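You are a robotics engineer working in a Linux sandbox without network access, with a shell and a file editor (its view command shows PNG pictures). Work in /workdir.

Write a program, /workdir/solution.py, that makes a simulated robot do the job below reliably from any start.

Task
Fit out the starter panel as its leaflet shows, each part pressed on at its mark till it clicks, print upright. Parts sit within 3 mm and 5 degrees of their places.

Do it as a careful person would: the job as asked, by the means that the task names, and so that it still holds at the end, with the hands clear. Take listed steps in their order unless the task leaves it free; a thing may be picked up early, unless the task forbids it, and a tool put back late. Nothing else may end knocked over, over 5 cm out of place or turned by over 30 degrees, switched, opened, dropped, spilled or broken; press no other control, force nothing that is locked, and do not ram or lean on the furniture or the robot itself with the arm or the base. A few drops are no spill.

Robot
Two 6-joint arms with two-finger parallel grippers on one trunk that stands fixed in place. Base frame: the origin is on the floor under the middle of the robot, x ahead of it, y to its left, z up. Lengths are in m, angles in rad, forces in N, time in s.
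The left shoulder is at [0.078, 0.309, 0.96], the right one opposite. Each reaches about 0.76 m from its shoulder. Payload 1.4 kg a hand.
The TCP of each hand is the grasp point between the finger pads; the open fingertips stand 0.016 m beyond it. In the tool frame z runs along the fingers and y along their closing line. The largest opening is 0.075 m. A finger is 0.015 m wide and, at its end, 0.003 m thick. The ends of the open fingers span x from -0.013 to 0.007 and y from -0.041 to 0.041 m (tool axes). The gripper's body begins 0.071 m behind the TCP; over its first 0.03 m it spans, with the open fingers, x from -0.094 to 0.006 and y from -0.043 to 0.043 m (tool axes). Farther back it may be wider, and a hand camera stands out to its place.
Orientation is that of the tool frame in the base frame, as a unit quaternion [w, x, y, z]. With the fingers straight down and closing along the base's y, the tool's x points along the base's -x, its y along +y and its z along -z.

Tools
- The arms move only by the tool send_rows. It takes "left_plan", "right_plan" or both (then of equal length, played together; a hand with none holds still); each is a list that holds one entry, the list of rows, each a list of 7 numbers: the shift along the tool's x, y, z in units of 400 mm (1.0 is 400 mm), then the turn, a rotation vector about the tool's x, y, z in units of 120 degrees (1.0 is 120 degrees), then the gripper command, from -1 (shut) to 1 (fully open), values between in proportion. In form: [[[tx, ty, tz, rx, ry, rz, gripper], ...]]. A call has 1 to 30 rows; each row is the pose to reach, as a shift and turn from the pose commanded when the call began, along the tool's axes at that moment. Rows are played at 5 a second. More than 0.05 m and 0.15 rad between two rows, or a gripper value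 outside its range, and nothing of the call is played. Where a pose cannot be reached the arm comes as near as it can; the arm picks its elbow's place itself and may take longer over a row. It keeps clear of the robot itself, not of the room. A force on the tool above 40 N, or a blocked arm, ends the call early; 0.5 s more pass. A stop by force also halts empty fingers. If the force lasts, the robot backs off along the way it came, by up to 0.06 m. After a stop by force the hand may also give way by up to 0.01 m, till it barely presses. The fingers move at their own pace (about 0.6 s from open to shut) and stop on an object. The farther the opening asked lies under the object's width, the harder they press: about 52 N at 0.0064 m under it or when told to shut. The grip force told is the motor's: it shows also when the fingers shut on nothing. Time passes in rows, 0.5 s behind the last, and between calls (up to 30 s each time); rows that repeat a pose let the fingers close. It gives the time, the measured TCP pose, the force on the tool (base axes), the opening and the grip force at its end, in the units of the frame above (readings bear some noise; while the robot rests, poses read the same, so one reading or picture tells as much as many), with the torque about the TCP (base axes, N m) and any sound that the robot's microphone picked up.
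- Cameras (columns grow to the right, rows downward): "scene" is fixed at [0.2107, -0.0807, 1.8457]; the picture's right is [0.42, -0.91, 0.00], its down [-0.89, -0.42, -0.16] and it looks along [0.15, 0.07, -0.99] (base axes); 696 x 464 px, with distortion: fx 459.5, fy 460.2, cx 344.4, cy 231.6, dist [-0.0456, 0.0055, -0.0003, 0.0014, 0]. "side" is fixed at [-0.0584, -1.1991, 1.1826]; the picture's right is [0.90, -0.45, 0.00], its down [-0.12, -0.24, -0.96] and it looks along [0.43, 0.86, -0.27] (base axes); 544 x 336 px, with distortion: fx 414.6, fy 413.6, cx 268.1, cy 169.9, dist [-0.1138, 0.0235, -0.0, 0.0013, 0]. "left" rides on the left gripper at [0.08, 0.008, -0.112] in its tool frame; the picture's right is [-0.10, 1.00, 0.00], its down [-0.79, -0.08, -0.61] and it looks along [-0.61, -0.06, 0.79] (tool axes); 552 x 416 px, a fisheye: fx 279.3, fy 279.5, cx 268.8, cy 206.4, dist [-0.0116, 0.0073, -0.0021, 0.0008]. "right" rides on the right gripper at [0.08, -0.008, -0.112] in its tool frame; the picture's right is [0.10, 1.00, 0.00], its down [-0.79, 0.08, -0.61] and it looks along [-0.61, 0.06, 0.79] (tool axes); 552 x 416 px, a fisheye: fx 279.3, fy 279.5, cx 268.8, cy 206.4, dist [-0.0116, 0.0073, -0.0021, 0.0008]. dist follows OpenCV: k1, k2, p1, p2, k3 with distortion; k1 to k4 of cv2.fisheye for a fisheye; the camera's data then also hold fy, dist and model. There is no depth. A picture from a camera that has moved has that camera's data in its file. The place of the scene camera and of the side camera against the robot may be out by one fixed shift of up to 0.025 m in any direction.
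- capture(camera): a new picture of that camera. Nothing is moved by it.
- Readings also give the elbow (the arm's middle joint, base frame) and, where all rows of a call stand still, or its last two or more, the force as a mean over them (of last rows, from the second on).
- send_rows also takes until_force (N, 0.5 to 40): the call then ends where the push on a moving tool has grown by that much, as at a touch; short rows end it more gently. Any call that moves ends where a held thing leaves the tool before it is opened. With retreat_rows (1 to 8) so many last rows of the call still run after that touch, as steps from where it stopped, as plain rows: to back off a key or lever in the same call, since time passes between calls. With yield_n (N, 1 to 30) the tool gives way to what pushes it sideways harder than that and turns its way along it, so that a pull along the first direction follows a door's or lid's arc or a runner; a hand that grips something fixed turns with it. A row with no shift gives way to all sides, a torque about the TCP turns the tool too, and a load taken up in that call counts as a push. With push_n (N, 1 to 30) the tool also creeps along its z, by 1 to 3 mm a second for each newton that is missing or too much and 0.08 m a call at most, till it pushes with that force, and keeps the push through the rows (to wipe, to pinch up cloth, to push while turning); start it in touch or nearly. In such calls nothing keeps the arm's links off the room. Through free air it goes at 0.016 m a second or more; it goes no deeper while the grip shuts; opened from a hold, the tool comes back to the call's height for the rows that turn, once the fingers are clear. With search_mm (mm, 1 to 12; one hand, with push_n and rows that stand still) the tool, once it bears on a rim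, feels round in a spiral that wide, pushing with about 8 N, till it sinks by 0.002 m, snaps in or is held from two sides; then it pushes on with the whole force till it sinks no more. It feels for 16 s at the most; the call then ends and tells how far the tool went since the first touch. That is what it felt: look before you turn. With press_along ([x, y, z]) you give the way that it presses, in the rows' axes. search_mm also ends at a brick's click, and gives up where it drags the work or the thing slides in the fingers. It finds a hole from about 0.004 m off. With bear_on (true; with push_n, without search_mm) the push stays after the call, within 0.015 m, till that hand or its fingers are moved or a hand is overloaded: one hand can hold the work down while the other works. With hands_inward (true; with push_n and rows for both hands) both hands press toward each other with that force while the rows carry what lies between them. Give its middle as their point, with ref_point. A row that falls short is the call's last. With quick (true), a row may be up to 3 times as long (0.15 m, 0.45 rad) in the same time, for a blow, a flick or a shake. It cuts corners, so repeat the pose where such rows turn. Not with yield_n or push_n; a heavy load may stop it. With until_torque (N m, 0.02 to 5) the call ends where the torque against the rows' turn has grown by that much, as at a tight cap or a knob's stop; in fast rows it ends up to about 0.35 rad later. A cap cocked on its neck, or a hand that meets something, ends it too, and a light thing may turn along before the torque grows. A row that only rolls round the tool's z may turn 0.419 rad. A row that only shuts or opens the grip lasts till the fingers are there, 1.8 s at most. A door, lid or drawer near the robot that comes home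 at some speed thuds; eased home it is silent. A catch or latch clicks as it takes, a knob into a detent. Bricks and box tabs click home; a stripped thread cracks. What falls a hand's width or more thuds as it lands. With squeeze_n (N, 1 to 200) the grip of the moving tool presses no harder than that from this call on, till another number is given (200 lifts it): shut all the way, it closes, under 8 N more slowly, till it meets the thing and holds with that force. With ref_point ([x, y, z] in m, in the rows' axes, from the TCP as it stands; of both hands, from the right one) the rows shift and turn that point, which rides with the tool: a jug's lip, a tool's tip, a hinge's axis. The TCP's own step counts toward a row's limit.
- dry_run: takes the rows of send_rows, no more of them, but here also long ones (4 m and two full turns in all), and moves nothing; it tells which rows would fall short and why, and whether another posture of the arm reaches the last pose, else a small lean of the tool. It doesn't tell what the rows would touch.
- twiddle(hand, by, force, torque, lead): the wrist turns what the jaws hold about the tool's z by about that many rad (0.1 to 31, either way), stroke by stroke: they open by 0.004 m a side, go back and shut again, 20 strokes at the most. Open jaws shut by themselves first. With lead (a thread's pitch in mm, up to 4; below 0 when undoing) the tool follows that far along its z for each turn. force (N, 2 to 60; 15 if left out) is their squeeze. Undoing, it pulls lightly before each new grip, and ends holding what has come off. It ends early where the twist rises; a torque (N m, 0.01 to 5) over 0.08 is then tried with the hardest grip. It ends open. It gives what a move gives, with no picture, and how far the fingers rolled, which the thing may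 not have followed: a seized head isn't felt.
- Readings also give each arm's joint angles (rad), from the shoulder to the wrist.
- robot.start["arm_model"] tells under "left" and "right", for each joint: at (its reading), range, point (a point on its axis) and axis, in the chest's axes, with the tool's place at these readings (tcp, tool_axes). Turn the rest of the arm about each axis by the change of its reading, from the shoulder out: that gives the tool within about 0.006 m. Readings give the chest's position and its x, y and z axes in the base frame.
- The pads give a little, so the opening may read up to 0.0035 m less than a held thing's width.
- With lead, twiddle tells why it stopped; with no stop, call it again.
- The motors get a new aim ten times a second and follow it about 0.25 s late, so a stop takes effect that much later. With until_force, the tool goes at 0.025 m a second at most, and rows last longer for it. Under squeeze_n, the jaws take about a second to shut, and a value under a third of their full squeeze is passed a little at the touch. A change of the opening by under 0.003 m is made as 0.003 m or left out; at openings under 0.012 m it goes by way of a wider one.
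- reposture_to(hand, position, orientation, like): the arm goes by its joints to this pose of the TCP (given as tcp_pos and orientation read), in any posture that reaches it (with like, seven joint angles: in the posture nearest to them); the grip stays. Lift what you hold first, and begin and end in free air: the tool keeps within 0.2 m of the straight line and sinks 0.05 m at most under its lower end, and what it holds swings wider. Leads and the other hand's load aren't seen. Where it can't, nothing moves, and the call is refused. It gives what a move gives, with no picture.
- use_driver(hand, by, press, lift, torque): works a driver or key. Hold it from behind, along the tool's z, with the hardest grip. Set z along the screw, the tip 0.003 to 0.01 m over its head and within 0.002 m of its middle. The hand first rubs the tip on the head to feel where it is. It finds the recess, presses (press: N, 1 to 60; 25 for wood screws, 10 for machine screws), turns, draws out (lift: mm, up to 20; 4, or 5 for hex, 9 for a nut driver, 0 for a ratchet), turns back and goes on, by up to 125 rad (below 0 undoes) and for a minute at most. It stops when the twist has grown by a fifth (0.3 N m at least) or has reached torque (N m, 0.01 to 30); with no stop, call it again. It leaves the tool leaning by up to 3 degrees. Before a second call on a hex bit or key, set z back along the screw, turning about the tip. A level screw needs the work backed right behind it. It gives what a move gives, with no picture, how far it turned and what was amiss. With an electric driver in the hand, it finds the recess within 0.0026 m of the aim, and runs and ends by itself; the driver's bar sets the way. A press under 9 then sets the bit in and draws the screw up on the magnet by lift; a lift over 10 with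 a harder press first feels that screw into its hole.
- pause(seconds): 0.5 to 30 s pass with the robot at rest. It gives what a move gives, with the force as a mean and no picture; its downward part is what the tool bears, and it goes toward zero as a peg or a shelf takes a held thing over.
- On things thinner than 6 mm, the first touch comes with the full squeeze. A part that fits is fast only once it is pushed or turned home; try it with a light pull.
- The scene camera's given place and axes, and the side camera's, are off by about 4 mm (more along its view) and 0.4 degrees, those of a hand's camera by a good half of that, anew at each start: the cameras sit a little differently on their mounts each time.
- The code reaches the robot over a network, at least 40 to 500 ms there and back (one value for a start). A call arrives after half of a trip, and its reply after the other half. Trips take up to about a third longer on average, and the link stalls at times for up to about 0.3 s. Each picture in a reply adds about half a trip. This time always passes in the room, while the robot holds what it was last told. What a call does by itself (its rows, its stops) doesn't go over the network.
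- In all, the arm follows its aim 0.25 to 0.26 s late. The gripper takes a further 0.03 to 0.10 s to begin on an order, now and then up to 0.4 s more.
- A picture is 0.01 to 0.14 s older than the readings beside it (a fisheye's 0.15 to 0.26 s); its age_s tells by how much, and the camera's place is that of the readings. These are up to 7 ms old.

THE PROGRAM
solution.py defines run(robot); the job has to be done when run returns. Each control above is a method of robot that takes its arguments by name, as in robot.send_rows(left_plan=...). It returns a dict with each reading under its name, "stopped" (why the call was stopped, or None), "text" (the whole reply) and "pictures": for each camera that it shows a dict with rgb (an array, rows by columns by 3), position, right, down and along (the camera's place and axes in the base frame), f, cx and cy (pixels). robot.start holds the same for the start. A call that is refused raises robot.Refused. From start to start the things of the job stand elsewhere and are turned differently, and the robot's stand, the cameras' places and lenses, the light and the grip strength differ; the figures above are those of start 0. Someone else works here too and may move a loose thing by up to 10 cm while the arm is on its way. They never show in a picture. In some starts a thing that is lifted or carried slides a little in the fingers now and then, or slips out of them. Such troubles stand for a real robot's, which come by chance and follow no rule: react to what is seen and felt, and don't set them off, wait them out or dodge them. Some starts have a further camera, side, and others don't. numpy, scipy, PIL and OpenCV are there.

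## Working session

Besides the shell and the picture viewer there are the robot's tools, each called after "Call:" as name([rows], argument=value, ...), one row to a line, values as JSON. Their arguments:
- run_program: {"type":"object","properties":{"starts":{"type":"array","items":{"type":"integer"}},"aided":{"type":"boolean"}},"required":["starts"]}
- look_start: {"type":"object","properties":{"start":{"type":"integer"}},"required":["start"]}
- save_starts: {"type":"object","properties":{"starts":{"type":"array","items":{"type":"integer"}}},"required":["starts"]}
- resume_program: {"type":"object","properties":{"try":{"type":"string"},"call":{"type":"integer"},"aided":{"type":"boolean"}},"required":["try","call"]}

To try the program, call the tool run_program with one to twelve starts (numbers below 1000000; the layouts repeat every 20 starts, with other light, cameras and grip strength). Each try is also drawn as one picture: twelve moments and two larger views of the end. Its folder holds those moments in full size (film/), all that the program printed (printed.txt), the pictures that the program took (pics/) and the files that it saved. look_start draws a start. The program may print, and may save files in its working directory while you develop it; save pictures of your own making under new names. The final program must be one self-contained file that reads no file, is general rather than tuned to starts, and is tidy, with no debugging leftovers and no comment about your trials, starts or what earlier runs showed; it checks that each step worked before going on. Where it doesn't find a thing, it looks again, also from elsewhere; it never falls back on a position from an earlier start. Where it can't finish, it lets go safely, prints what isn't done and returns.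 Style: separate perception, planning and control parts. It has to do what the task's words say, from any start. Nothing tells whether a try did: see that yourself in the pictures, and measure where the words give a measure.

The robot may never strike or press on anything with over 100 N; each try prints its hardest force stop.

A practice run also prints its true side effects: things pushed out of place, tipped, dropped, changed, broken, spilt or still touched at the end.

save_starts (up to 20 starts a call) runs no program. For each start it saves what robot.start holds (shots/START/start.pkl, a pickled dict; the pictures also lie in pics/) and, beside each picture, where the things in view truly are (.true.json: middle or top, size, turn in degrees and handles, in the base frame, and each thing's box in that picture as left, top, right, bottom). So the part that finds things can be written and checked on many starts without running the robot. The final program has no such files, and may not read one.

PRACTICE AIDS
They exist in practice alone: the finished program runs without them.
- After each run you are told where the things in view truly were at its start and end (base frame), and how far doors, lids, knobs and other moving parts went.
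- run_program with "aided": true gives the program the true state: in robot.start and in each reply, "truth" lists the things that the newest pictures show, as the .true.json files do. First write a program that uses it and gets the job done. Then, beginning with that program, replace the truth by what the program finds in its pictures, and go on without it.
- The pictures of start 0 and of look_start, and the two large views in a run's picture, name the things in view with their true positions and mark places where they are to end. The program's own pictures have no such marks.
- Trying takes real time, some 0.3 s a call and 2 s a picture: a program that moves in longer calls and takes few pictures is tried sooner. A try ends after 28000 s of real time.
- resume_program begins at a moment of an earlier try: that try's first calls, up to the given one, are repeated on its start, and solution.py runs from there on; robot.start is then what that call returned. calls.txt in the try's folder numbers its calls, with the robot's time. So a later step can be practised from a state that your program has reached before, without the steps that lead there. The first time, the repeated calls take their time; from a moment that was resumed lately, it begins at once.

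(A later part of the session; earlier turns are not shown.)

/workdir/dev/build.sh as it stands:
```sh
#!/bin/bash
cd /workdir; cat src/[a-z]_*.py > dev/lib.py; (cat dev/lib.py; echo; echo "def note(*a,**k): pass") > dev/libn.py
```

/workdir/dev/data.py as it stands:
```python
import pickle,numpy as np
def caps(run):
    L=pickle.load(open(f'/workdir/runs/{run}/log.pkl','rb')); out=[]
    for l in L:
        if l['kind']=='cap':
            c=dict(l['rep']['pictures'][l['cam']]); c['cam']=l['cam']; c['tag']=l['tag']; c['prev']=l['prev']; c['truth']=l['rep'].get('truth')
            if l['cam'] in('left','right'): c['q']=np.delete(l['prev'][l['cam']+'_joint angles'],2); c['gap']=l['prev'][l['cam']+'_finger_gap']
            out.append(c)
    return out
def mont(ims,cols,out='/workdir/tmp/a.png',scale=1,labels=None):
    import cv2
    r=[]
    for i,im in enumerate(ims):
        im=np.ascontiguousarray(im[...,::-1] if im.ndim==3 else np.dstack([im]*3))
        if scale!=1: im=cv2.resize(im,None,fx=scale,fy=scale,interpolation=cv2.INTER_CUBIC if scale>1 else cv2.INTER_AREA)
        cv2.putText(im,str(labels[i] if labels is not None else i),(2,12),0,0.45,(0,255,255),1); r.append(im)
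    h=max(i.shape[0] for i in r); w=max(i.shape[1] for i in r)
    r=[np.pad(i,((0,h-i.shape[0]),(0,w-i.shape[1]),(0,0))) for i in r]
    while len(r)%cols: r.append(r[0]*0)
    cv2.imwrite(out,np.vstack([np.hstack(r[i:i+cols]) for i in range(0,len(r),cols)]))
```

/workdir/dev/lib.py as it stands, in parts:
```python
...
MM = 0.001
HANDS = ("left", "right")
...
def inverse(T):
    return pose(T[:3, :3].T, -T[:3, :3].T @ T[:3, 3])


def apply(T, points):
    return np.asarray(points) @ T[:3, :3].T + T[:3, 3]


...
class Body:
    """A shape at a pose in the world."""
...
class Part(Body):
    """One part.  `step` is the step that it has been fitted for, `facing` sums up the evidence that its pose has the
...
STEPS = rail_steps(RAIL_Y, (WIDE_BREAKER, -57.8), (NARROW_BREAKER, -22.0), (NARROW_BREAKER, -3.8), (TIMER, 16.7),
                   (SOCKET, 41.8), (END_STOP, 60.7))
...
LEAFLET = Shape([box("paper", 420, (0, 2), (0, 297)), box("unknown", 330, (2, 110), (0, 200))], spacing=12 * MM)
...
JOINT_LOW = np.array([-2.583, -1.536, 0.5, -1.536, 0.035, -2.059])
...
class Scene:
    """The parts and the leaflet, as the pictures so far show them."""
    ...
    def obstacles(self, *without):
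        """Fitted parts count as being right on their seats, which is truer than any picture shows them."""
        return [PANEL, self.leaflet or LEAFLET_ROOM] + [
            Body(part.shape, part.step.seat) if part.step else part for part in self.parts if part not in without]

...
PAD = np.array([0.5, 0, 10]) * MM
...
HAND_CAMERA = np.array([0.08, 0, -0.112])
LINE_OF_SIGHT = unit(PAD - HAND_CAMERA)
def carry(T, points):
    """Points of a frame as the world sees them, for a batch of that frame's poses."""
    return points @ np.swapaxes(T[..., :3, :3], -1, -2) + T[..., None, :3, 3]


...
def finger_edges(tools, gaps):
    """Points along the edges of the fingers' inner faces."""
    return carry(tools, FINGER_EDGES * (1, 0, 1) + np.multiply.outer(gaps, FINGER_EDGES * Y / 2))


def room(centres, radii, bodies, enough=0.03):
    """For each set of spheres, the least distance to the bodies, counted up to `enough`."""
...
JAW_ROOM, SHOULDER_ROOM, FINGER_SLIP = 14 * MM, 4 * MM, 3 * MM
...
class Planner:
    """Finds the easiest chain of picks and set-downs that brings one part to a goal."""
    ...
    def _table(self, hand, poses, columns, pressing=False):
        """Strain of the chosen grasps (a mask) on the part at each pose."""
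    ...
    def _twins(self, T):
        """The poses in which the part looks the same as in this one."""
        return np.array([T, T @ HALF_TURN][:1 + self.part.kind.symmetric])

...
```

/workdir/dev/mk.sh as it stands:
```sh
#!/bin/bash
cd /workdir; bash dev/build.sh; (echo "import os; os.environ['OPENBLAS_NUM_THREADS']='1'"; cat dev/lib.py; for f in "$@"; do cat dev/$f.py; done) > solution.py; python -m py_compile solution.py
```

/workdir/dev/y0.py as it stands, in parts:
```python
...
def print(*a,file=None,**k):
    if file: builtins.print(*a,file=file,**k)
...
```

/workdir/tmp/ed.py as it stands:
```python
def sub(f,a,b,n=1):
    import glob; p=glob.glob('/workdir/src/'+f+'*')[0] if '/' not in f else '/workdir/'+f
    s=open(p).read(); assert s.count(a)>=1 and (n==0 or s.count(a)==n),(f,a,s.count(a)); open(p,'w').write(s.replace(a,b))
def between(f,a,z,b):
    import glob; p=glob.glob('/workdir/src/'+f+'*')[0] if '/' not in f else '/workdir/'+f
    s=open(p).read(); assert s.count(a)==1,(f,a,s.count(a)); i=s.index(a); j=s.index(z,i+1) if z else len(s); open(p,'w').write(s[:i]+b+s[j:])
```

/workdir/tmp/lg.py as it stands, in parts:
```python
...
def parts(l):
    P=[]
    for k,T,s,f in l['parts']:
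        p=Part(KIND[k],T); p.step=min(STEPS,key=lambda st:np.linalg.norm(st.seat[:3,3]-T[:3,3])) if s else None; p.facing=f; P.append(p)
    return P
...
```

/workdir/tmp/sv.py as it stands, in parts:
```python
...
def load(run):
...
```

```bash
cd /workdir/tmp && cat > p11.py <<'EOF'
from sv import *
import glob, libn
for n in sys.argv[2:]:
    C,lT,P=pickle.load(open((glob.glob(f'g_{n}.pkl')+[f'w_{n}.pkl'])[0],'rb')); print('world',n, 'panel', inverse(C['left'].base)[:2,3]*1000)
    for si in map(int,sys.argv[1].split(',')):
        step=STEPS[si]; S=Scene(); S.leaflet=Body(LEAFLET,lT)
        for st in STEPS[:si]: p=Part(st.kind,st.seat); p.step=st; S.parts.append(p)
        o='%2d %-14s'%(si,step.kind.name)
        for slip in (0,3):
            libn.FINGER_SLIP=slip*MM; pl=Planner(C,S.obstacles(),Part(step.kind,step.seat)); o+=' ||'
            for h in HANDS:
                tw=pl._twins(step.seat); t=pl._table(h,tw,True,True)+pl.grasps.cost; r,c=np.unravel_index(t.argmin(),t.shape); g=inverse(step.seat)@tw[r]@pl.grasps.T[c]
                o+=' %s %4.1f n%-3d'%(h[0],t.min(),np.isfinite(t).sum())+(' pad(%3.0f %3.0f %2.0f) %s l%2.0f'%(*apply(g,PAD)*1000,'xyz'[np.abs(g[:3,1]).argmax()],np.degrees(np.arccos(-g[2,2]))) if np.isfinite(t.min()) else ' '*22)
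        print(o)
EOF
python p11.py 0,1,3,4,5,6,7,8,9,12,13,14,15,16 4 20 41 42 46 | cut -c1-190
```

```text
world 4 panel [381.7   -5.59]
 0 wide breaker   || l  1.6 n128 pad(  0   0 57) y l15 r  4.3 n44  pad(  0   0 57) y l22 || l  1.6 n122 pad(  0   0 57) y l15 r  4.3 n39  pad(  0   0 57) y l22
 1 narrow breaker || l  3.6 n13  pad(  4   0 57) y l 8 r  5.9 n7   pad(  4   0 63) y l15 || l  3.7 n9   pad(  4   0 57) y l 8 r  6.2 n5   pad(  4   0 63) y l22
 3 timer          || l  4.1 n12  pad(  0   0 62) y l15 r  4.0 n27  pad(  6   0 62) y l22 || l  4.3 n11  pad(  6   0 56) y l15 r  4.0 n23  pad(  6   0 62) y l22
 4 relay socket   || l  5.0 n6   pad(  4   0 13) y l15 r  2.1 n82  pad(  0  -0 13) y l15 || l  5.2 n6   pad(  4   0 13) y l15 r  2.7 n82  pad(  4   0 20) y l15
 5 end stop       || l  5.4 n8   pad(  5   0 23) y l23 r  2.9 n118 pad(  0   0 28) y l15 || l  5.6 n4   pad(  5   0 23) y l23 r  3.6 n76  pad(  5   0 19) y l 7
 6 contactor      || l  0.8 n118 pad(  0   0 64) x l 0 r  1.2 n87  pad(  0   0 64) x l 0 || l  0.8 n110 pad(  0   0 64) x l 0 r  1.2 n78  pad(  0   0 64) x l 0
 7 overload relay || l  0.9 n47  pad(  0   0 59) y l 0 r  3.1 n39  pad( 13   0 59) y l15 || l  0.9 n47  pad(  0   0 59) y l 0 r  3.2 n35  pad( 13   0 59) y l15
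 8 grey terminal  || l  2.6 n46  pad(  4   0 21) y l 0 r 20.8 n6   pad(  6   0 21) y l52 || l  2.6 n44  pad(  4   0 21) y l 0 r 20.8 n6   pad(  6   0 21) y l52
 9 grey terminal  || l  2.6 n58  pad(  4   0 21) y l 0 r  7.4 n22  pad(  6   0 26) y l30 || l  2.6 n56  pad(  4   0 21) y l 0 r 14.5 n14  pad(  6   0 26) y l45
12 green terminal || l  2.8 n46  pad(  4   0 21) y l 0 r  7.4 n36  pad(  6   0 26) y l30 || l  2.8 n44  pad(  4   0 21) y l 0 r  8.1 n28  pad(  4   0 21) y l38
13 end stop       || l  3.5 n12  pad(  5   0 16) y l 0 r  6.0 n16  pad(  5   0 19) y l30 || l  3.5 n12  pad(  5   0 16) y l 0 r  6.0 n12  pad(  5   0 19) y l30
14 contact block  || l  1.0 n208 pad(  0   0 12) y l 0 r  1.7 n140 pad(  0   0 12) y l 7 || l  1.1 n150 pad(  0   0 19) y l 0 r  1.8 n90  pad(  0   0 19) y l 7
15 orange relay   || l  4.4 n20  pad(  0   0 32) y l23 r  2.0 n100 pad(  0  -0 25) y l15 || l  4.7 n18  pad(  6   0 37) y l23 r  2.0 n86  pad(  0  -0 25) y l15
16 duct cover     || l  5.5 n152 pad(  0  -0  9) y l 7 r  5.6 n148 pad(  0  -0  9) y l 8 || l  5.8 n128 pad(  0  -0  9) y l 7 r  6.1 n138 pad(  0  -0  9) y l15
world 20 panel [481.72 -44.36]
 0 wide breaker   || l  3.9 n53  pad(  0   0 57) y l23 r  4.7 n38  pad(  0   0 63) y l30 || l  3.9 n49  pad(  0   0 57) y l23 r  4.7 n34  pad(  0   0 63) y l30
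 1 narrow breaker || l  inf n0                         r  5.1 n16  pad(  4   0 63) y l22 || l  inf n0                         r  5.1 n16  pad(  4   0 63) y l22
 3 timer          || l  inf n0                         r  4.0 n30  pad(  6   0 62) y l22 || l  inf n0                         r  4.0 n28  pad(  6   0 62) y l22
 4 relay socket   || l  inf n0                         r  2.3 n100 pad(  0  -0 13) y l15 || l  inf n0                         r  2.9 n100 pad(  4   0 20) y l15
 5 end stop       || l  inf n0                         r  3.4 n118 pad(  0   0 28) y l15 || l  inf n0                         r  4.1 n78  pad(  5   0 16) y l 7
 6 contactor      || l  1.4 n105 pad(  0   0 64) x l 0 r  1.8 n85  pad(  0   0 64) x l15 || l  1.4 n99  pad(  0   0 64) x l 0 r  1.8 n80  pad(  0   0 64) x l15
 7 overload relay || l  1.9 n29  pad(  0   0 59) y l 8 r  2.4 n67  pad(  0   0 59) y l22 || l  1.9 n29  pad(  0   0 59) y l 8 r  2.4 n62  pad(  0   0 59) y l22
 8 grey terminal  || l  5.2 n10  pad(  6   0 21) y l 8 r  3.0 n62  pad(  6   0 21) y l15 || l  5.4 n8   pad(  6   0 21) y l 8 r  3.0 n58  pad(  6   0 21) y l15
 9 grey terminal  || l  4.5 n8   pad(  6   0 26) y l15 r  2.8 n92  pad(  6   0 21) y l 7 || l  4.8 n6   pad(  6   0 26) y l15 r  2.8 n78  pad(  6   0 21) y l 7
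12 green terminal || l  6.3 n2   pad(  6   0 26) y l23 r  2.5 n114 pad(  4   0 21) y l 0 || l  6.5 n2   pad(  6   0 26) y l23 r  2.5 n102 pad(  4   0 21) y l 0
13 end stop       || l  inf n0                         r  2.9 n48  pad(  5   0 19) y l 0 || l  inf n0                         r  2.9 n42  pad(  5   0 19) y l 0
14 contact block  || l  1.7 n188 pad(  0   0 12) y l 8 r  2.0 n138 pad(  0   0 12) y l 7 || l  1.8 n114 pad(  0   0 19) y l 8 r  2.2 n80  pad(  0   0 19) y l 7
15 orange relay   || l  inf n0                         r  2.5 n106 pad(  0  -0 25) y l15 || l  inf n0                         r  2.5 n90  pad(  0  -0 25) y l15
16 duct cover     || l  8.6 n94  pad(  0  -0  9) y l22 r  6.2 n194 pad(  0  -0  9) y l 8 || l 13.1 n76  pad(-86   0  4) y l15 r  6.4 n180 pad(  0  -0  9) y l15
world 41 panel [383.32 -49.02]
 0 wide breaker   || l  1.9 n84  pad(  0   0 57) x l15 r  2.6 n76  pad(  0   0 57) x l15 || l  2.0 n78  pad(  0   0 57) x l15 r  2.6 n71  pad(  0   0 57) x l15
 1 narrow breaker || l  4.9 n9   pad(  4   0 63) y l15 r  3.1 n29  pad(  4   0 57) y l 7 || l  5.1 n5   pad(  4   0 63) y l15 r  3.1 n27  pad(  4   0 57) y l 7
 3 timer          || l  6.0 n8   pad(  0   0 62) y l23 r  2.1 n48  pad(  0   0 56) y l 0 || l  6.3 n7   pad(  6   0 62) y l23 r  2.1 n44  pad(  0   0 56) y l 0
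 4 relay socket   || l  inf n0                         r  1.2 n140 pad(  0   0 13) y l 7 || l  inf n0                         r  1.8 n140 pad(  0   0 13) y l 7
 5 end stop       || l  inf n0                         r  2.6 n148 pad(  0   0 28) y l15 || l  inf n0                         r  3.0 n96  pad(  5   0 19) y l 0
 6 contactor      || l  0.8 n100 pad(  0   0 64) x l 0 r  1.0 n91  pad(  0   0 64) x l 0 || l  0.8 n92  pad(  0   0 64) x l 0 r  1.0 n83  pad(  0   0 64) x l 0
 7 overload relay || l  1.1 n41  pad(  0   0 59) y l 0 r  3.0 n45  pad( 13   0 59) y l15 || l  1.1 n41  pad(  0   0 59) y l 0 r  3.2 n41  pad( 13   0 59) y l15
 8 grey terminal  || l  2.9 n34  pad(  4   0 21) y l 0 r  4.0 n38  pad(  6   0 21) y l22 || l  2.9 n32  pad(  4   0 21) y l 0 r  4.0 n34  pad(  6   0 21) y l22
 9 grey terminal  || l  3.0 n36  pad(  4   0 21) y l 0 r  3.5 n68  pad(  6   0 21) y l15 || l  3.0 n34  pad(  4   0 21) y l 0 r  3.5 n54  pad(  6   0 21) y l15
12 green terminal || l  3.6 n22  pad(  6   0 26) y l 8 r  2.7 n100 pad(  6   0 21) y l 7 || l  3.7 n20  pad(  6   0 26) y l 8 r  2.7 n88  pad(  6   0 21) y l 7
13 end stop       || l  4.8 n6   pad(  5   0 23) y l 8 r  3.1 n42  pad(  5   0 19) y l 7 || l  4.9 n6   pad(  5   0 23) y l 8 r  3.1 n36  pad(  5   0 19) y l 7
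14 contact block  || l  1.1 n176 pad(  0   0 12) x l 0 r  1.3 n148 pad(  0   0 12) x l 0 || l  1.2 n128 pad(  0   0 19) y l 0 r  1.5 n100 pad(  0   0 19) y l 0
15 orange relay   || l  6.8 n8   pad(  6   0 37) y l30 r  1.1 n168 pad(  0   0 25) y l 7 || l  7.0 n8   pad(  6   0 37) y l30 r  1.1 n136 pad(  0   0 25) y l 7
16 duct cover     || l  5.8 n82  pad(  0  -0  9) y l 7 r  5.6 n186 pad(  0  -0  9) y l 8 || l  6.1 n64  pad(  0  -0  9) y l 7 r  6.2 n172 pad(  0  -0  9) y l15
world 42 panel [382.91 -48.64]
 0 wide breaker   || l  1.9 n83  pad(  0   0 57) x l15 r  2.1 n62  pad(  0   0 57) x l15 || l  2.0 n77  pad(  0   0 57) x l15 r  2.2 n56  pad(  0   0 57) x l15
 1 narrow breaker || l  4.8 n9   pad(  4   0 63) y l15 r  4.2 n19  pad(  4   0 63) y l22 || l  5.0 n5   pad(  4   0 63) y l15 r  4.2 n17  pad(  4   0 63) y l22
 3 timer          || l  6.0 n8   pad(  0   0 62) y l23 r  2.7 n40  pad(  6   0 62) y l15 || l  6.2 n7   pad(  6   0 62) y l23 r  2.7 n36  pad(  6   0 62) y l15
 4 relay socket   || l  inf n0                         r  1.4 n120 pad(  0   0 13) y l 7 || l  inf n0                         r  2.0 n120 pad(  0   0 13) y l 7
 5 end stop       || l  inf n0                         r  2.6 n138 pad(  0   0 28) y l15 || l  inf n0                         r  3.1 n90  pad(  5   0 19) y l 0
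 6 contactor      || l  0.8 n102 pad(  0   0 64) x l 0 r  0.9 n96  pad(  0   0 64) x l 0 || l  0.8 n94  pad(  0   0 64) x l 0 r  0.9 n89  pad(  0   0 64) x l 0
 7 overload relay || l  1.1 n41  pad(  0   0 59) y l 0 r  3.0 n39  pad( 13   0 59) y l15 || l  1.1 n41  pad(  0   0 59) y l 0 r  3.2 n35  pad( 13   0 59) y l15
 8 grey terminal  || l  2.9 n34  pad(  4   0 21) y l 0 r 20.8 n6   pad(  6   0 21) y l52 || l  2.9 n32  pad(  4   0 21) y l 0 r 20.8 n6   pad(  6   0 21) y l52
 9 grey terminal  || l  3.0 n44  pad(  4   0 21) y l 0 r  5.2 n42  pad(  6   0 21) y l30 || l  3.0 n42  pad(  4   0 21) y l 0 r  5.2 n30  pad(  6   0 21) y l30
12 green terminal || l  3.5 n22  pad(  6   0 26) y l 8 r  3.1 n76  pad(  6   0 21) y l15 || l  3.6 n20  pad(  6   0 26) y l 8 r  3.1 n64  pad(  6   0 21) y l15
13 end stop       || l  4.7 n6   pad(  5   0 23) y l 8 r  3.5 n36  pad(  5   0 19) y l15 || l  4.7 n6   pad(  5   0 23) y l 8 r  3.5 n30  pad(  5   0 19) y l15
14 contact block  || l  1.1 n178 pad(  0   0 12) x l 0 r  1.2 n164 pad(  0   0 12) x l 0 || l  1.2 n130 pad(  0   0 19) y l 0 r  1.3 n116 pad(  0   0 19) y l 0
15 orange relay   || l  6.7 n8   pad(  6   0 37) y l30 r  1.3 n144 pad(  0   0 25) y l 7 || l  7.0 n8   pad(  6   0 37) y l30 r  1.3 n118 pad(  0   0 25) y l 7
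16 duct cover     || l  5.9 n86  pad(  0  -0  9) y l 7 r  5.5 n174 pad(  0  -0  9) y l 8 || l  6.3 n64  pad(  0  -0  9) y l15 r  6.1 n160 pad(  0  -0  9) y l15
world 46 panel [431.07  55.84]
 0 wide breaker   || l  1.1 n140 pad(  0   0 57) y l 8 r 12.8 n17  pad(  0   0 57) x l45 || l  1.1 n134 pad(  0   0 57) y l 8 r 12.9 n14  pad(  0   0 57) x l45
 1 narrow breaker || l  4.1 n13  pad(  4   0 63) y l15 r 11.2 n4   pad(  4   0 63) y l38 || l  4.2 n9   pad(  4   0 63) y l15 r 11.3 n3   pad(  4   0 63) y l38
 3 timer          || l  4.9 n12  pad(  0   0 62) y l15 r  7.6 n9   pad(  6   0 62) y l30 || l  5.1 n11  pad(  6   0 62) y l23 r  8.0 n7   pad(  6   0 62) y l30
 4 relay socket   || l  5.9 n2   pad(  4   0 13) y l15 r  9.9 n20  pad(  9   0 13) y l38 || l  6.0 n2   pad(  4   0 13) y l15 r 10.4 n20  pad(  9  -0 13) y l38
 5 end stop       || l  5.9 n8   pad(  5   0 23) y l23 r  5.0 n86  pad(  0   0 28) y l30 || l  6.1 n4   pad(  5   0 23) y l23 r  5.2 n52  pad(  5   0 19) y l22
 6 contactor      || l  0.8 n167 pad(  0   0 64) x l 0 r  2.0 n70  pad(  0   0 64) x l15 || l  0.8 n158 pad(  0   0 64) x l 0 r  2.0 n67  pad(  0   0 64) x l15
 7 overload relay || l  0.9 n53  pad(  0   0 59) y l 0 r  3.2 n38  pad( 13   0 59) y l15 || l  0.9 n53  pad(  0   0 59) y l 0 r  3.4 n34  pad( 13   0 59) y l15
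 8 grey terminal  || l  2.6 n60  pad(  6   0 21) y l 0 r 20.7 n6   pad(  6   0 21) y l52 || l  2.6 n56  pad(  6   0 21) y l 0 r 20.7 n6   pad(  6   0 21) y l52
 9 grey terminal  || l  2.5 n70  pad(  4   0 21) y l 0 r  7.4 n22  pad(  6   0 26) y l30 || l  2.5 n66  pad(  4   0 21) y l 0 r 14.5 n14  pad(  6   0 26) y l45
12 green terminal || l  2.6 n58  pad(  4   0 21) y l 0 r  7.4 n22  pad(  6   0 26) y l30 || l  2.6 n56  pad(  4   0 21) y l 0 r 14.5 n14  pad(  6   0 26) y l45
13 end stop       || l  3.2 n18  pad(  5   0 19) y l 0 r 21.3 n6   pad(  5   0 23) y l52 || l  3.2 n18  pad(  5   0 19) y l 0 r 22.2 n4   pad(  5   0 19) y l52
14 contact block  || l  1.0 n308 pad(  0   0 12) y l 0 r  2.5 n114 pad(  0   0 12) x l15 || l  1.1 n216 pad(  0   0 19) y l 0 r  3.6 n48  pad(  0   0 19) y l22
15 orange relay   || l  4.9 n16  pad(  0   0 32) y l23 r  6.6 n36  pad(  6   0 37) y l30 || l  5.2 n16  pad(  6   0 25) y l23 r  6.8 n36  pad(  6   0 37) y l30
16 duct cover     || l  5.5 n154 pad(  0  -0  9) y l 7 r  6.7 n120 pad(  0  -0  9) y l15 || l  5.8 n132 pad(  0  -0  9) y l 7 r  6.9 n112 pad(  0  -0  9) y l15
```

```bash
cd /workdir/tmp && cat > x.py <<'EOF'
from ed import *
between('i_','''            sunk = pressing * FINGER_SLIP * Z
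''','''            cost += 2.5 * np.exp(-things''','''            things = np.minimum(np.maximum(own, own / 4), room(centres, radii, self.obstacles, 0.018))
            cost = np.exp(-ground / (3 * MM)) + 2 * np.exp(-slack / 0.15) + 6 * (1 + tools[index, 2, :3] @ LINE_OF_SIGHT) ** 2
            lean = 1 + tools[index, 2, 2]
            if pressing:
                edges = finger_edges(tools[index], widths[index])
                things = np.minimum(things, room(edges, 0.5 * MM, self.obstacles, 0.018))
                ground = np.minimum(ground, room(edges - FINGER_SLIP * Z, MM, self.obstacles, 0.012))
                cost += 5 * lean + 70 * lean ** 2 + 3 * np.exp((JOINT_LOW[2] - q[:, 2]) / 0.3)
            else:
                hidden = room(carry(tools[index], np.linspace(HAND_CAMERA, PAD, 10)[1:-1]), 0, self.obstacles, 3 * MM) < 2 * MM
                cost += 1.5 * lean + 3 * hidden
            lack = np.maximum(np.maximum(-ground, 0.5 * MM - things), 0)
''')
EOF
python x.py; bash ../dev/build.sh; (python p10.py 2 0.15 46 47 48 49 50 51 52 53 > /tmp/p10_a.txt 2>&1 &); python p11.py 4,5,9,13,14,15,16 4 20 41 | cut -c1-190; timeout 500 python p10.py 2 0.15 4 20 41 42
```

```text
world 4 panel [381.7   -5.59]
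 4 relay socket   || l  5.0 n6   pad(  4   0 13) y l15 r  2.1 n82  pad(  0  -0 13) y l15 || l  5.0 n6   pad(  4   0 13) y l15 r  2.1 n82  pad(  0  -0 13) y l15
 5 end stop       || l  5.4 n8   pad(  5   0 23) y l23 r  2.9 n118 pad(  0   0 28) y l15 || l  5.4 n4   pad(  5   0 23) y l23 r  3.0 n76  pad(  0   0 28) y l15
 9 grey terminal  || l  2.6 n58  pad(  4   0 21) y l 0 r  7.4 n22  pad(  6   0 26) y l30 || l  2.6 n56  pad(  4   0 21) y l 0 r 14.3 n14  pad(  6   0 26) y l45
13 end stop       || l  3.5 n12  pad(  5   0 16) y l 0 r  6.0 n16  pad(  5   0 19) y l30 || l  3.5 n12  pad(  5   0 16) y l 0 r  6.0 n12  pad(  5   0 19) y l30
14 contact block  || l  1.0 n208 pad(  0   0 12) y l 0 r  1.7 n140 pad(  0   0 12) y l 7 || l  1.0 n150 pad(  0   0 12) y l 0 r  1.7 n90  pad(  0   0 12) y l 7
15 orange relay   || l  4.4 n20  pad(  0   0 32) y l23 r  2.0 n100 pad(  0  -0 25) y l15 || l  4.4 n18  pad(  0   0 32) y l23 r  2.0 n90  pad(  0  -0 25) y l15
16 duct cover     || l  5.5 n152 pad(  0  -0  9) y l 7 r  5.6 n148 pad(  0  -0  9) y l 8 || l  5.5 n152 pad(  0  -0  9) y l 7 r  5.6 n148 pad(  0  -0  9) y l 8
world 20 panel [481.72 -44.36]
 4 relay socket   || l  inf n0                         r  2.3 n100 pad(  0  -0 13) y l15 || l  inf n0                         r  2.3 n100 pad(  0  -0 13) y l15
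 5 end stop       || l  inf n0                         r  3.4 n118 pad(  0   0 28) y l15 || l  inf n0                         r  3.5 n78  pad(  0   0 28) y l22
 9 grey terminal  || l  4.5 n8   pad(  6   0 26) y l15 r  2.8 n92  pad(  6   0 21) y l 7 || l  4.5 n6   pad(  6   0 26) y l15 r  2.8 n80  pad(  6   0 21) y l 7
13 end stop       || l  inf n0                         r  2.9 n48  pad(  5   0 19) y l 0 || l  inf n0                         r  2.9 n42  pad(  5   0 19) y l 0
14 contact block  || l  1.7 n188 pad(  0   0 12) y l 8 r  2.0 n138 pad(  0   0 12) y l 7 || l  1.7 n114 pad(  0   0 12) y l 8 r  2.0 n80  pad(  0   0 12) y l 7
15 orange relay   || l  inf n0                         r  2.5 n106 pad(  0  -0 25) y l15 || l  inf n0                         r  2.5 n92  pad(  0  -0 25) y l15
16 duct cover     || l  8.6 n94  pad(  0  -0  9) y l22 r  6.2 n194 pad(  0  -0  9) y l 8 || l  8.6 n94  pad(  0  -0  9) y l22 r  6.2 n194 pad(  0  -0  9) y l 8
world 41 panel [383.32 -49.02]
 4 relay socket   || l  inf n0                         r  1.2 n140 pad(  0   0 13) y l 7 || l  inf n0                         r  1.2 n140 pad(  0   0 13) y l 7
 5 end stop       || l  inf n0                         r  2.6 n148 pad(  0   0 28) y l15 || l  inf n0                         r  2.7 n96  pad(  0   0 28) y l15
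 9 grey terminal  || l  3.0 n36  pad(  4   0 21) y l 0 r  3.5 n68  pad(  6   0 21) y l15 || l  3.0 n34  pad(  4   0 21) y l 0 r  3.5 n56  pad(  6   0 21) y l15
13 end stop       || l  4.8 n6   pad(  5   0 23) y l 8 r  3.1 n42  pad(  5   0 19) y l 7 || l  4.8 n6   pad(  5   0 23) y l 8 r  3.1 n36  pad(  5   0 19) y l 7
14 contact block  || l  1.1 n176 pad(  0   0 12) x l 0 r  1.3 n148 pad(  0   0 12) x l 0 || l  1.1 n128 pad(  0   0 12) x l 0 r  1.3 n100 pad(  0   0 12) x l 0
15 orange relay   || l  6.8 n8   pad(  6   0 37) y l30 r  1.1 n168 pad(  0   0 25) y l 7 || l  6.8 n8   pad(  6   0 37) y l30 r  1.1 n138 pad(  0   0 25) y l 7
16 duct cover     || l  5.8 n82  pad(  0  -0  9) y l 7 r  5.6 n186 pad(  0  -0  9) y l 8 || l  5.8 n82  pad(  0  -0  9) y l 7 r  5.6 n186 pad(  0  -0  9) y l 8
4 147s 30 moves  ^L4/14 | ^L6/6 | ^L7/15 | _L17 _L14 ^L7/14 | _L17 ^R6/15 | _R18 ^R7/13 | ^L3/0 | ^R6/7 | (74,-164) ^R8 ^L5/0 | ^R8 ^L5/1 | _R19 _L14 ^L5/0 | _R18 _L14 ^L5/0 | _R17/44 | (346,-154) _R23 _R19/44 | ^R4/1 | _R15 _R12 ^R4/16 | ^L9/6
20 122s 39 moves  _L36 _L21 _R15 ^R7/30 | ^L18 ^R15 ^R7/21 | ^L12 ^R7/23 | ^L16 ^L16 ^R14 ^R6/23 | ^L18 ^R14 ^R5/7 | ^R8/0 | ^L4/0 | ^R5/22 | _R16/37 | _L18 ^L7/15 | _R19 _R15 ^R5/8 | _R17 _R13 ^R5/7 | _R17 _R13 ^R5/6 | (342,3) _R19 _R14 ^R5/0 | ^R5/7 | _R17 _R13 ^R5/14 | ^R11/22
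41 130s 33 moves  _L17 _R12 ^R5/22 | ^L8/14 | (-351,-137) ^L9 ^R5/7 | _L16 ^R4/0 | ^R5/15 | ^R5/0 | ^L3/1 | (143,45) ^R6/7 | _R18 _L14 ^L5/0 | _R19 _L14 ^L5/0 | _L20 _L14 ^L6/0 | _R12 ^R5/16 | _R17 _R13 ^R5/8 | _R24 _R18/44 | ^R4/0 | _R14 _R11 ^R3/6 | ^L9/7
42 61s 27 moves  (-180,107) _L21 _L16 ^L5/15 | ^L8/14 | ^L9/22 | ^L9/20 | ^R9 ^R5/6 | _R19 _R15 ^R5/0 | (-143,-50) ^L3/0 | ^R6/6 | ^R3 ^L5/0 | ^R8/30 | ^R6/21 | en_R12 ^R6/14 | _R14 ^R5/14 | _R19x ^R6/15 | (458,-43) ^R3/0 | (436,118) _R11 ^R3/9 | ^L9/8
```

```bash
cd /workdir && sleep 400; cat /tmp/p10_a.txt; pkill -f p10.py; bash dev/mk.sh y0 && cp -r src old/src_022 && du -sh runs; df -h /workdir | tail -1
```

```text
46 64s 29 moves  _L10 ^L3/6 | ^L7/8 | ^L7/14 | _L15 ^L8/14 | ^L10/15 | ^R9/21 | (-215,-16) ^L3/0 | ^R6/6 | ^R8 ^L5/7 | ^R8 ^L5/0 | _R18 _L14 ^L5/0 | _R18 _L14 ^L5/0 | ^R7 ^L5/0 | ^L8 ^L5/0 | ^R5/16 | _R20 _L16 ^L8/23 | (-210,-192) ^L9/9
47 162s 36 moves  _L12 ^L4/6 | ^L5/0 | ^L5/0 | _L15 _L11 ^L4/0 | (-351,-85) ^L4/0 | _R20 _L15 ^L6/8 | gr_L11 ^L3/0 | _R11 ^L3/0 | _L15 ^L5/0 | (192,-115) _R17 _L14 ^L5/1 | _R17 _L14 ^L5/0 | _L13 ^L5/0 | _L14 ^L5/0 | _L28 _L20 ^L5/0 | ^R7x ^L3/8 | _R15 _L12 ^L4/0 | ^L9/6
48 136s 33 moves  _L18 ^L4/5 | ^L6/8 | (-350,96) ^L7/15 | ^L7/15 | ^L8 ^R5/14 | _R19 _R14 ^R5/15 | en_L12 _R11 ^R3/1 | _R13 _L10 ^L3/1 | ^R8 ^L5/8 | _R17 _L13 ^L5/0 | (189,38) _R18 _L13 ^L5/1 | ^R8 ^L6/0 | ^R8/29 | _L23 _R19x ^R8/29 | ^R4/1 | ^R4/16 | ^L9/7
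49 176s 36 moves  _L19 _R15 ^R7/21 | ^L6/8 | ^L6/7 | _L13 ^L7/14 | _L16 ^R4/16 | (199,-84) _R23 _L18 ^L8/21 | ^L3/0 | (424,168) _R15 _L10 ^L3/0 | ^R7 ^L5/0 | (204,-195) _R18 _L14 ^L5/0 | _R24 _L14 ^L5/0 | en_R12 _R18 _L14 ^L5/0 | _R18/45 | _R21 _R17 ^R8/23 | ^R4/8 | _R12 ^R4/16 | ^L9/7
50 134s 35 moves  _L25 _R17 ^R8/22 | ^L11 ^R9x ^R7/29 | (-241,-109) ^R9 ^R6/16 | _L18 ^L9 ^R6/0 | _L15 ^R4/6 | _R22 _L18 ^L9 ^R6/6 | ^L3/0 | ^R6/7 | ^R6/22 | ^R6/15 | (116,-186) _R19 _L15 ^L6/6 | _R11/31 | _R18 _R14 ^R5/7 | _R23 _R18/46 | (336,193) ^R8 ^R4/8 | _R12 ^R4/7 | (-274,-122) ^L10/14
51 145s 30 moves  _L16 ^L4/7 | ^L6/7 | ^L6/7 | (-420,12) _L13 ^L6/6 | ^L9/14 | ^R7/15 | ^L3/0 | ^R6/7 | _R18 _L14 ^L5/7 | (162,-161) _R17 _L13 ^L5/0 | _R18 _L14 ^L5/1 | _R18 _L14 ^L5/0 | ^R8 ^L5/0 | _R23 _R18/46 | ^R4/0 | _R12 ^R4/14 | ^L9/7
52 68s 32 moves  _L15 ^L4/8 | ^L7/15 | (-312,23) ^L7/13 | ^L8/13 | ^L12 ^R7/21 | _R19 _R15 ^R5/23 | ^L3/0 | _R13 ^R6/6 | ^R8 ^L5/0 | ^R8 ^L5/0 | _R18 _L14 ^L5/0 | ^R8 ^L5/0 | ^R9 ^L5/8 | _R19x ^R8x ^R9 ^L6/0 | ^R4/7 | _R13 ^R5/22 | ^L9/7
3.4G	runs
/dev/vda        252G  5.1G   77G   7% /
```

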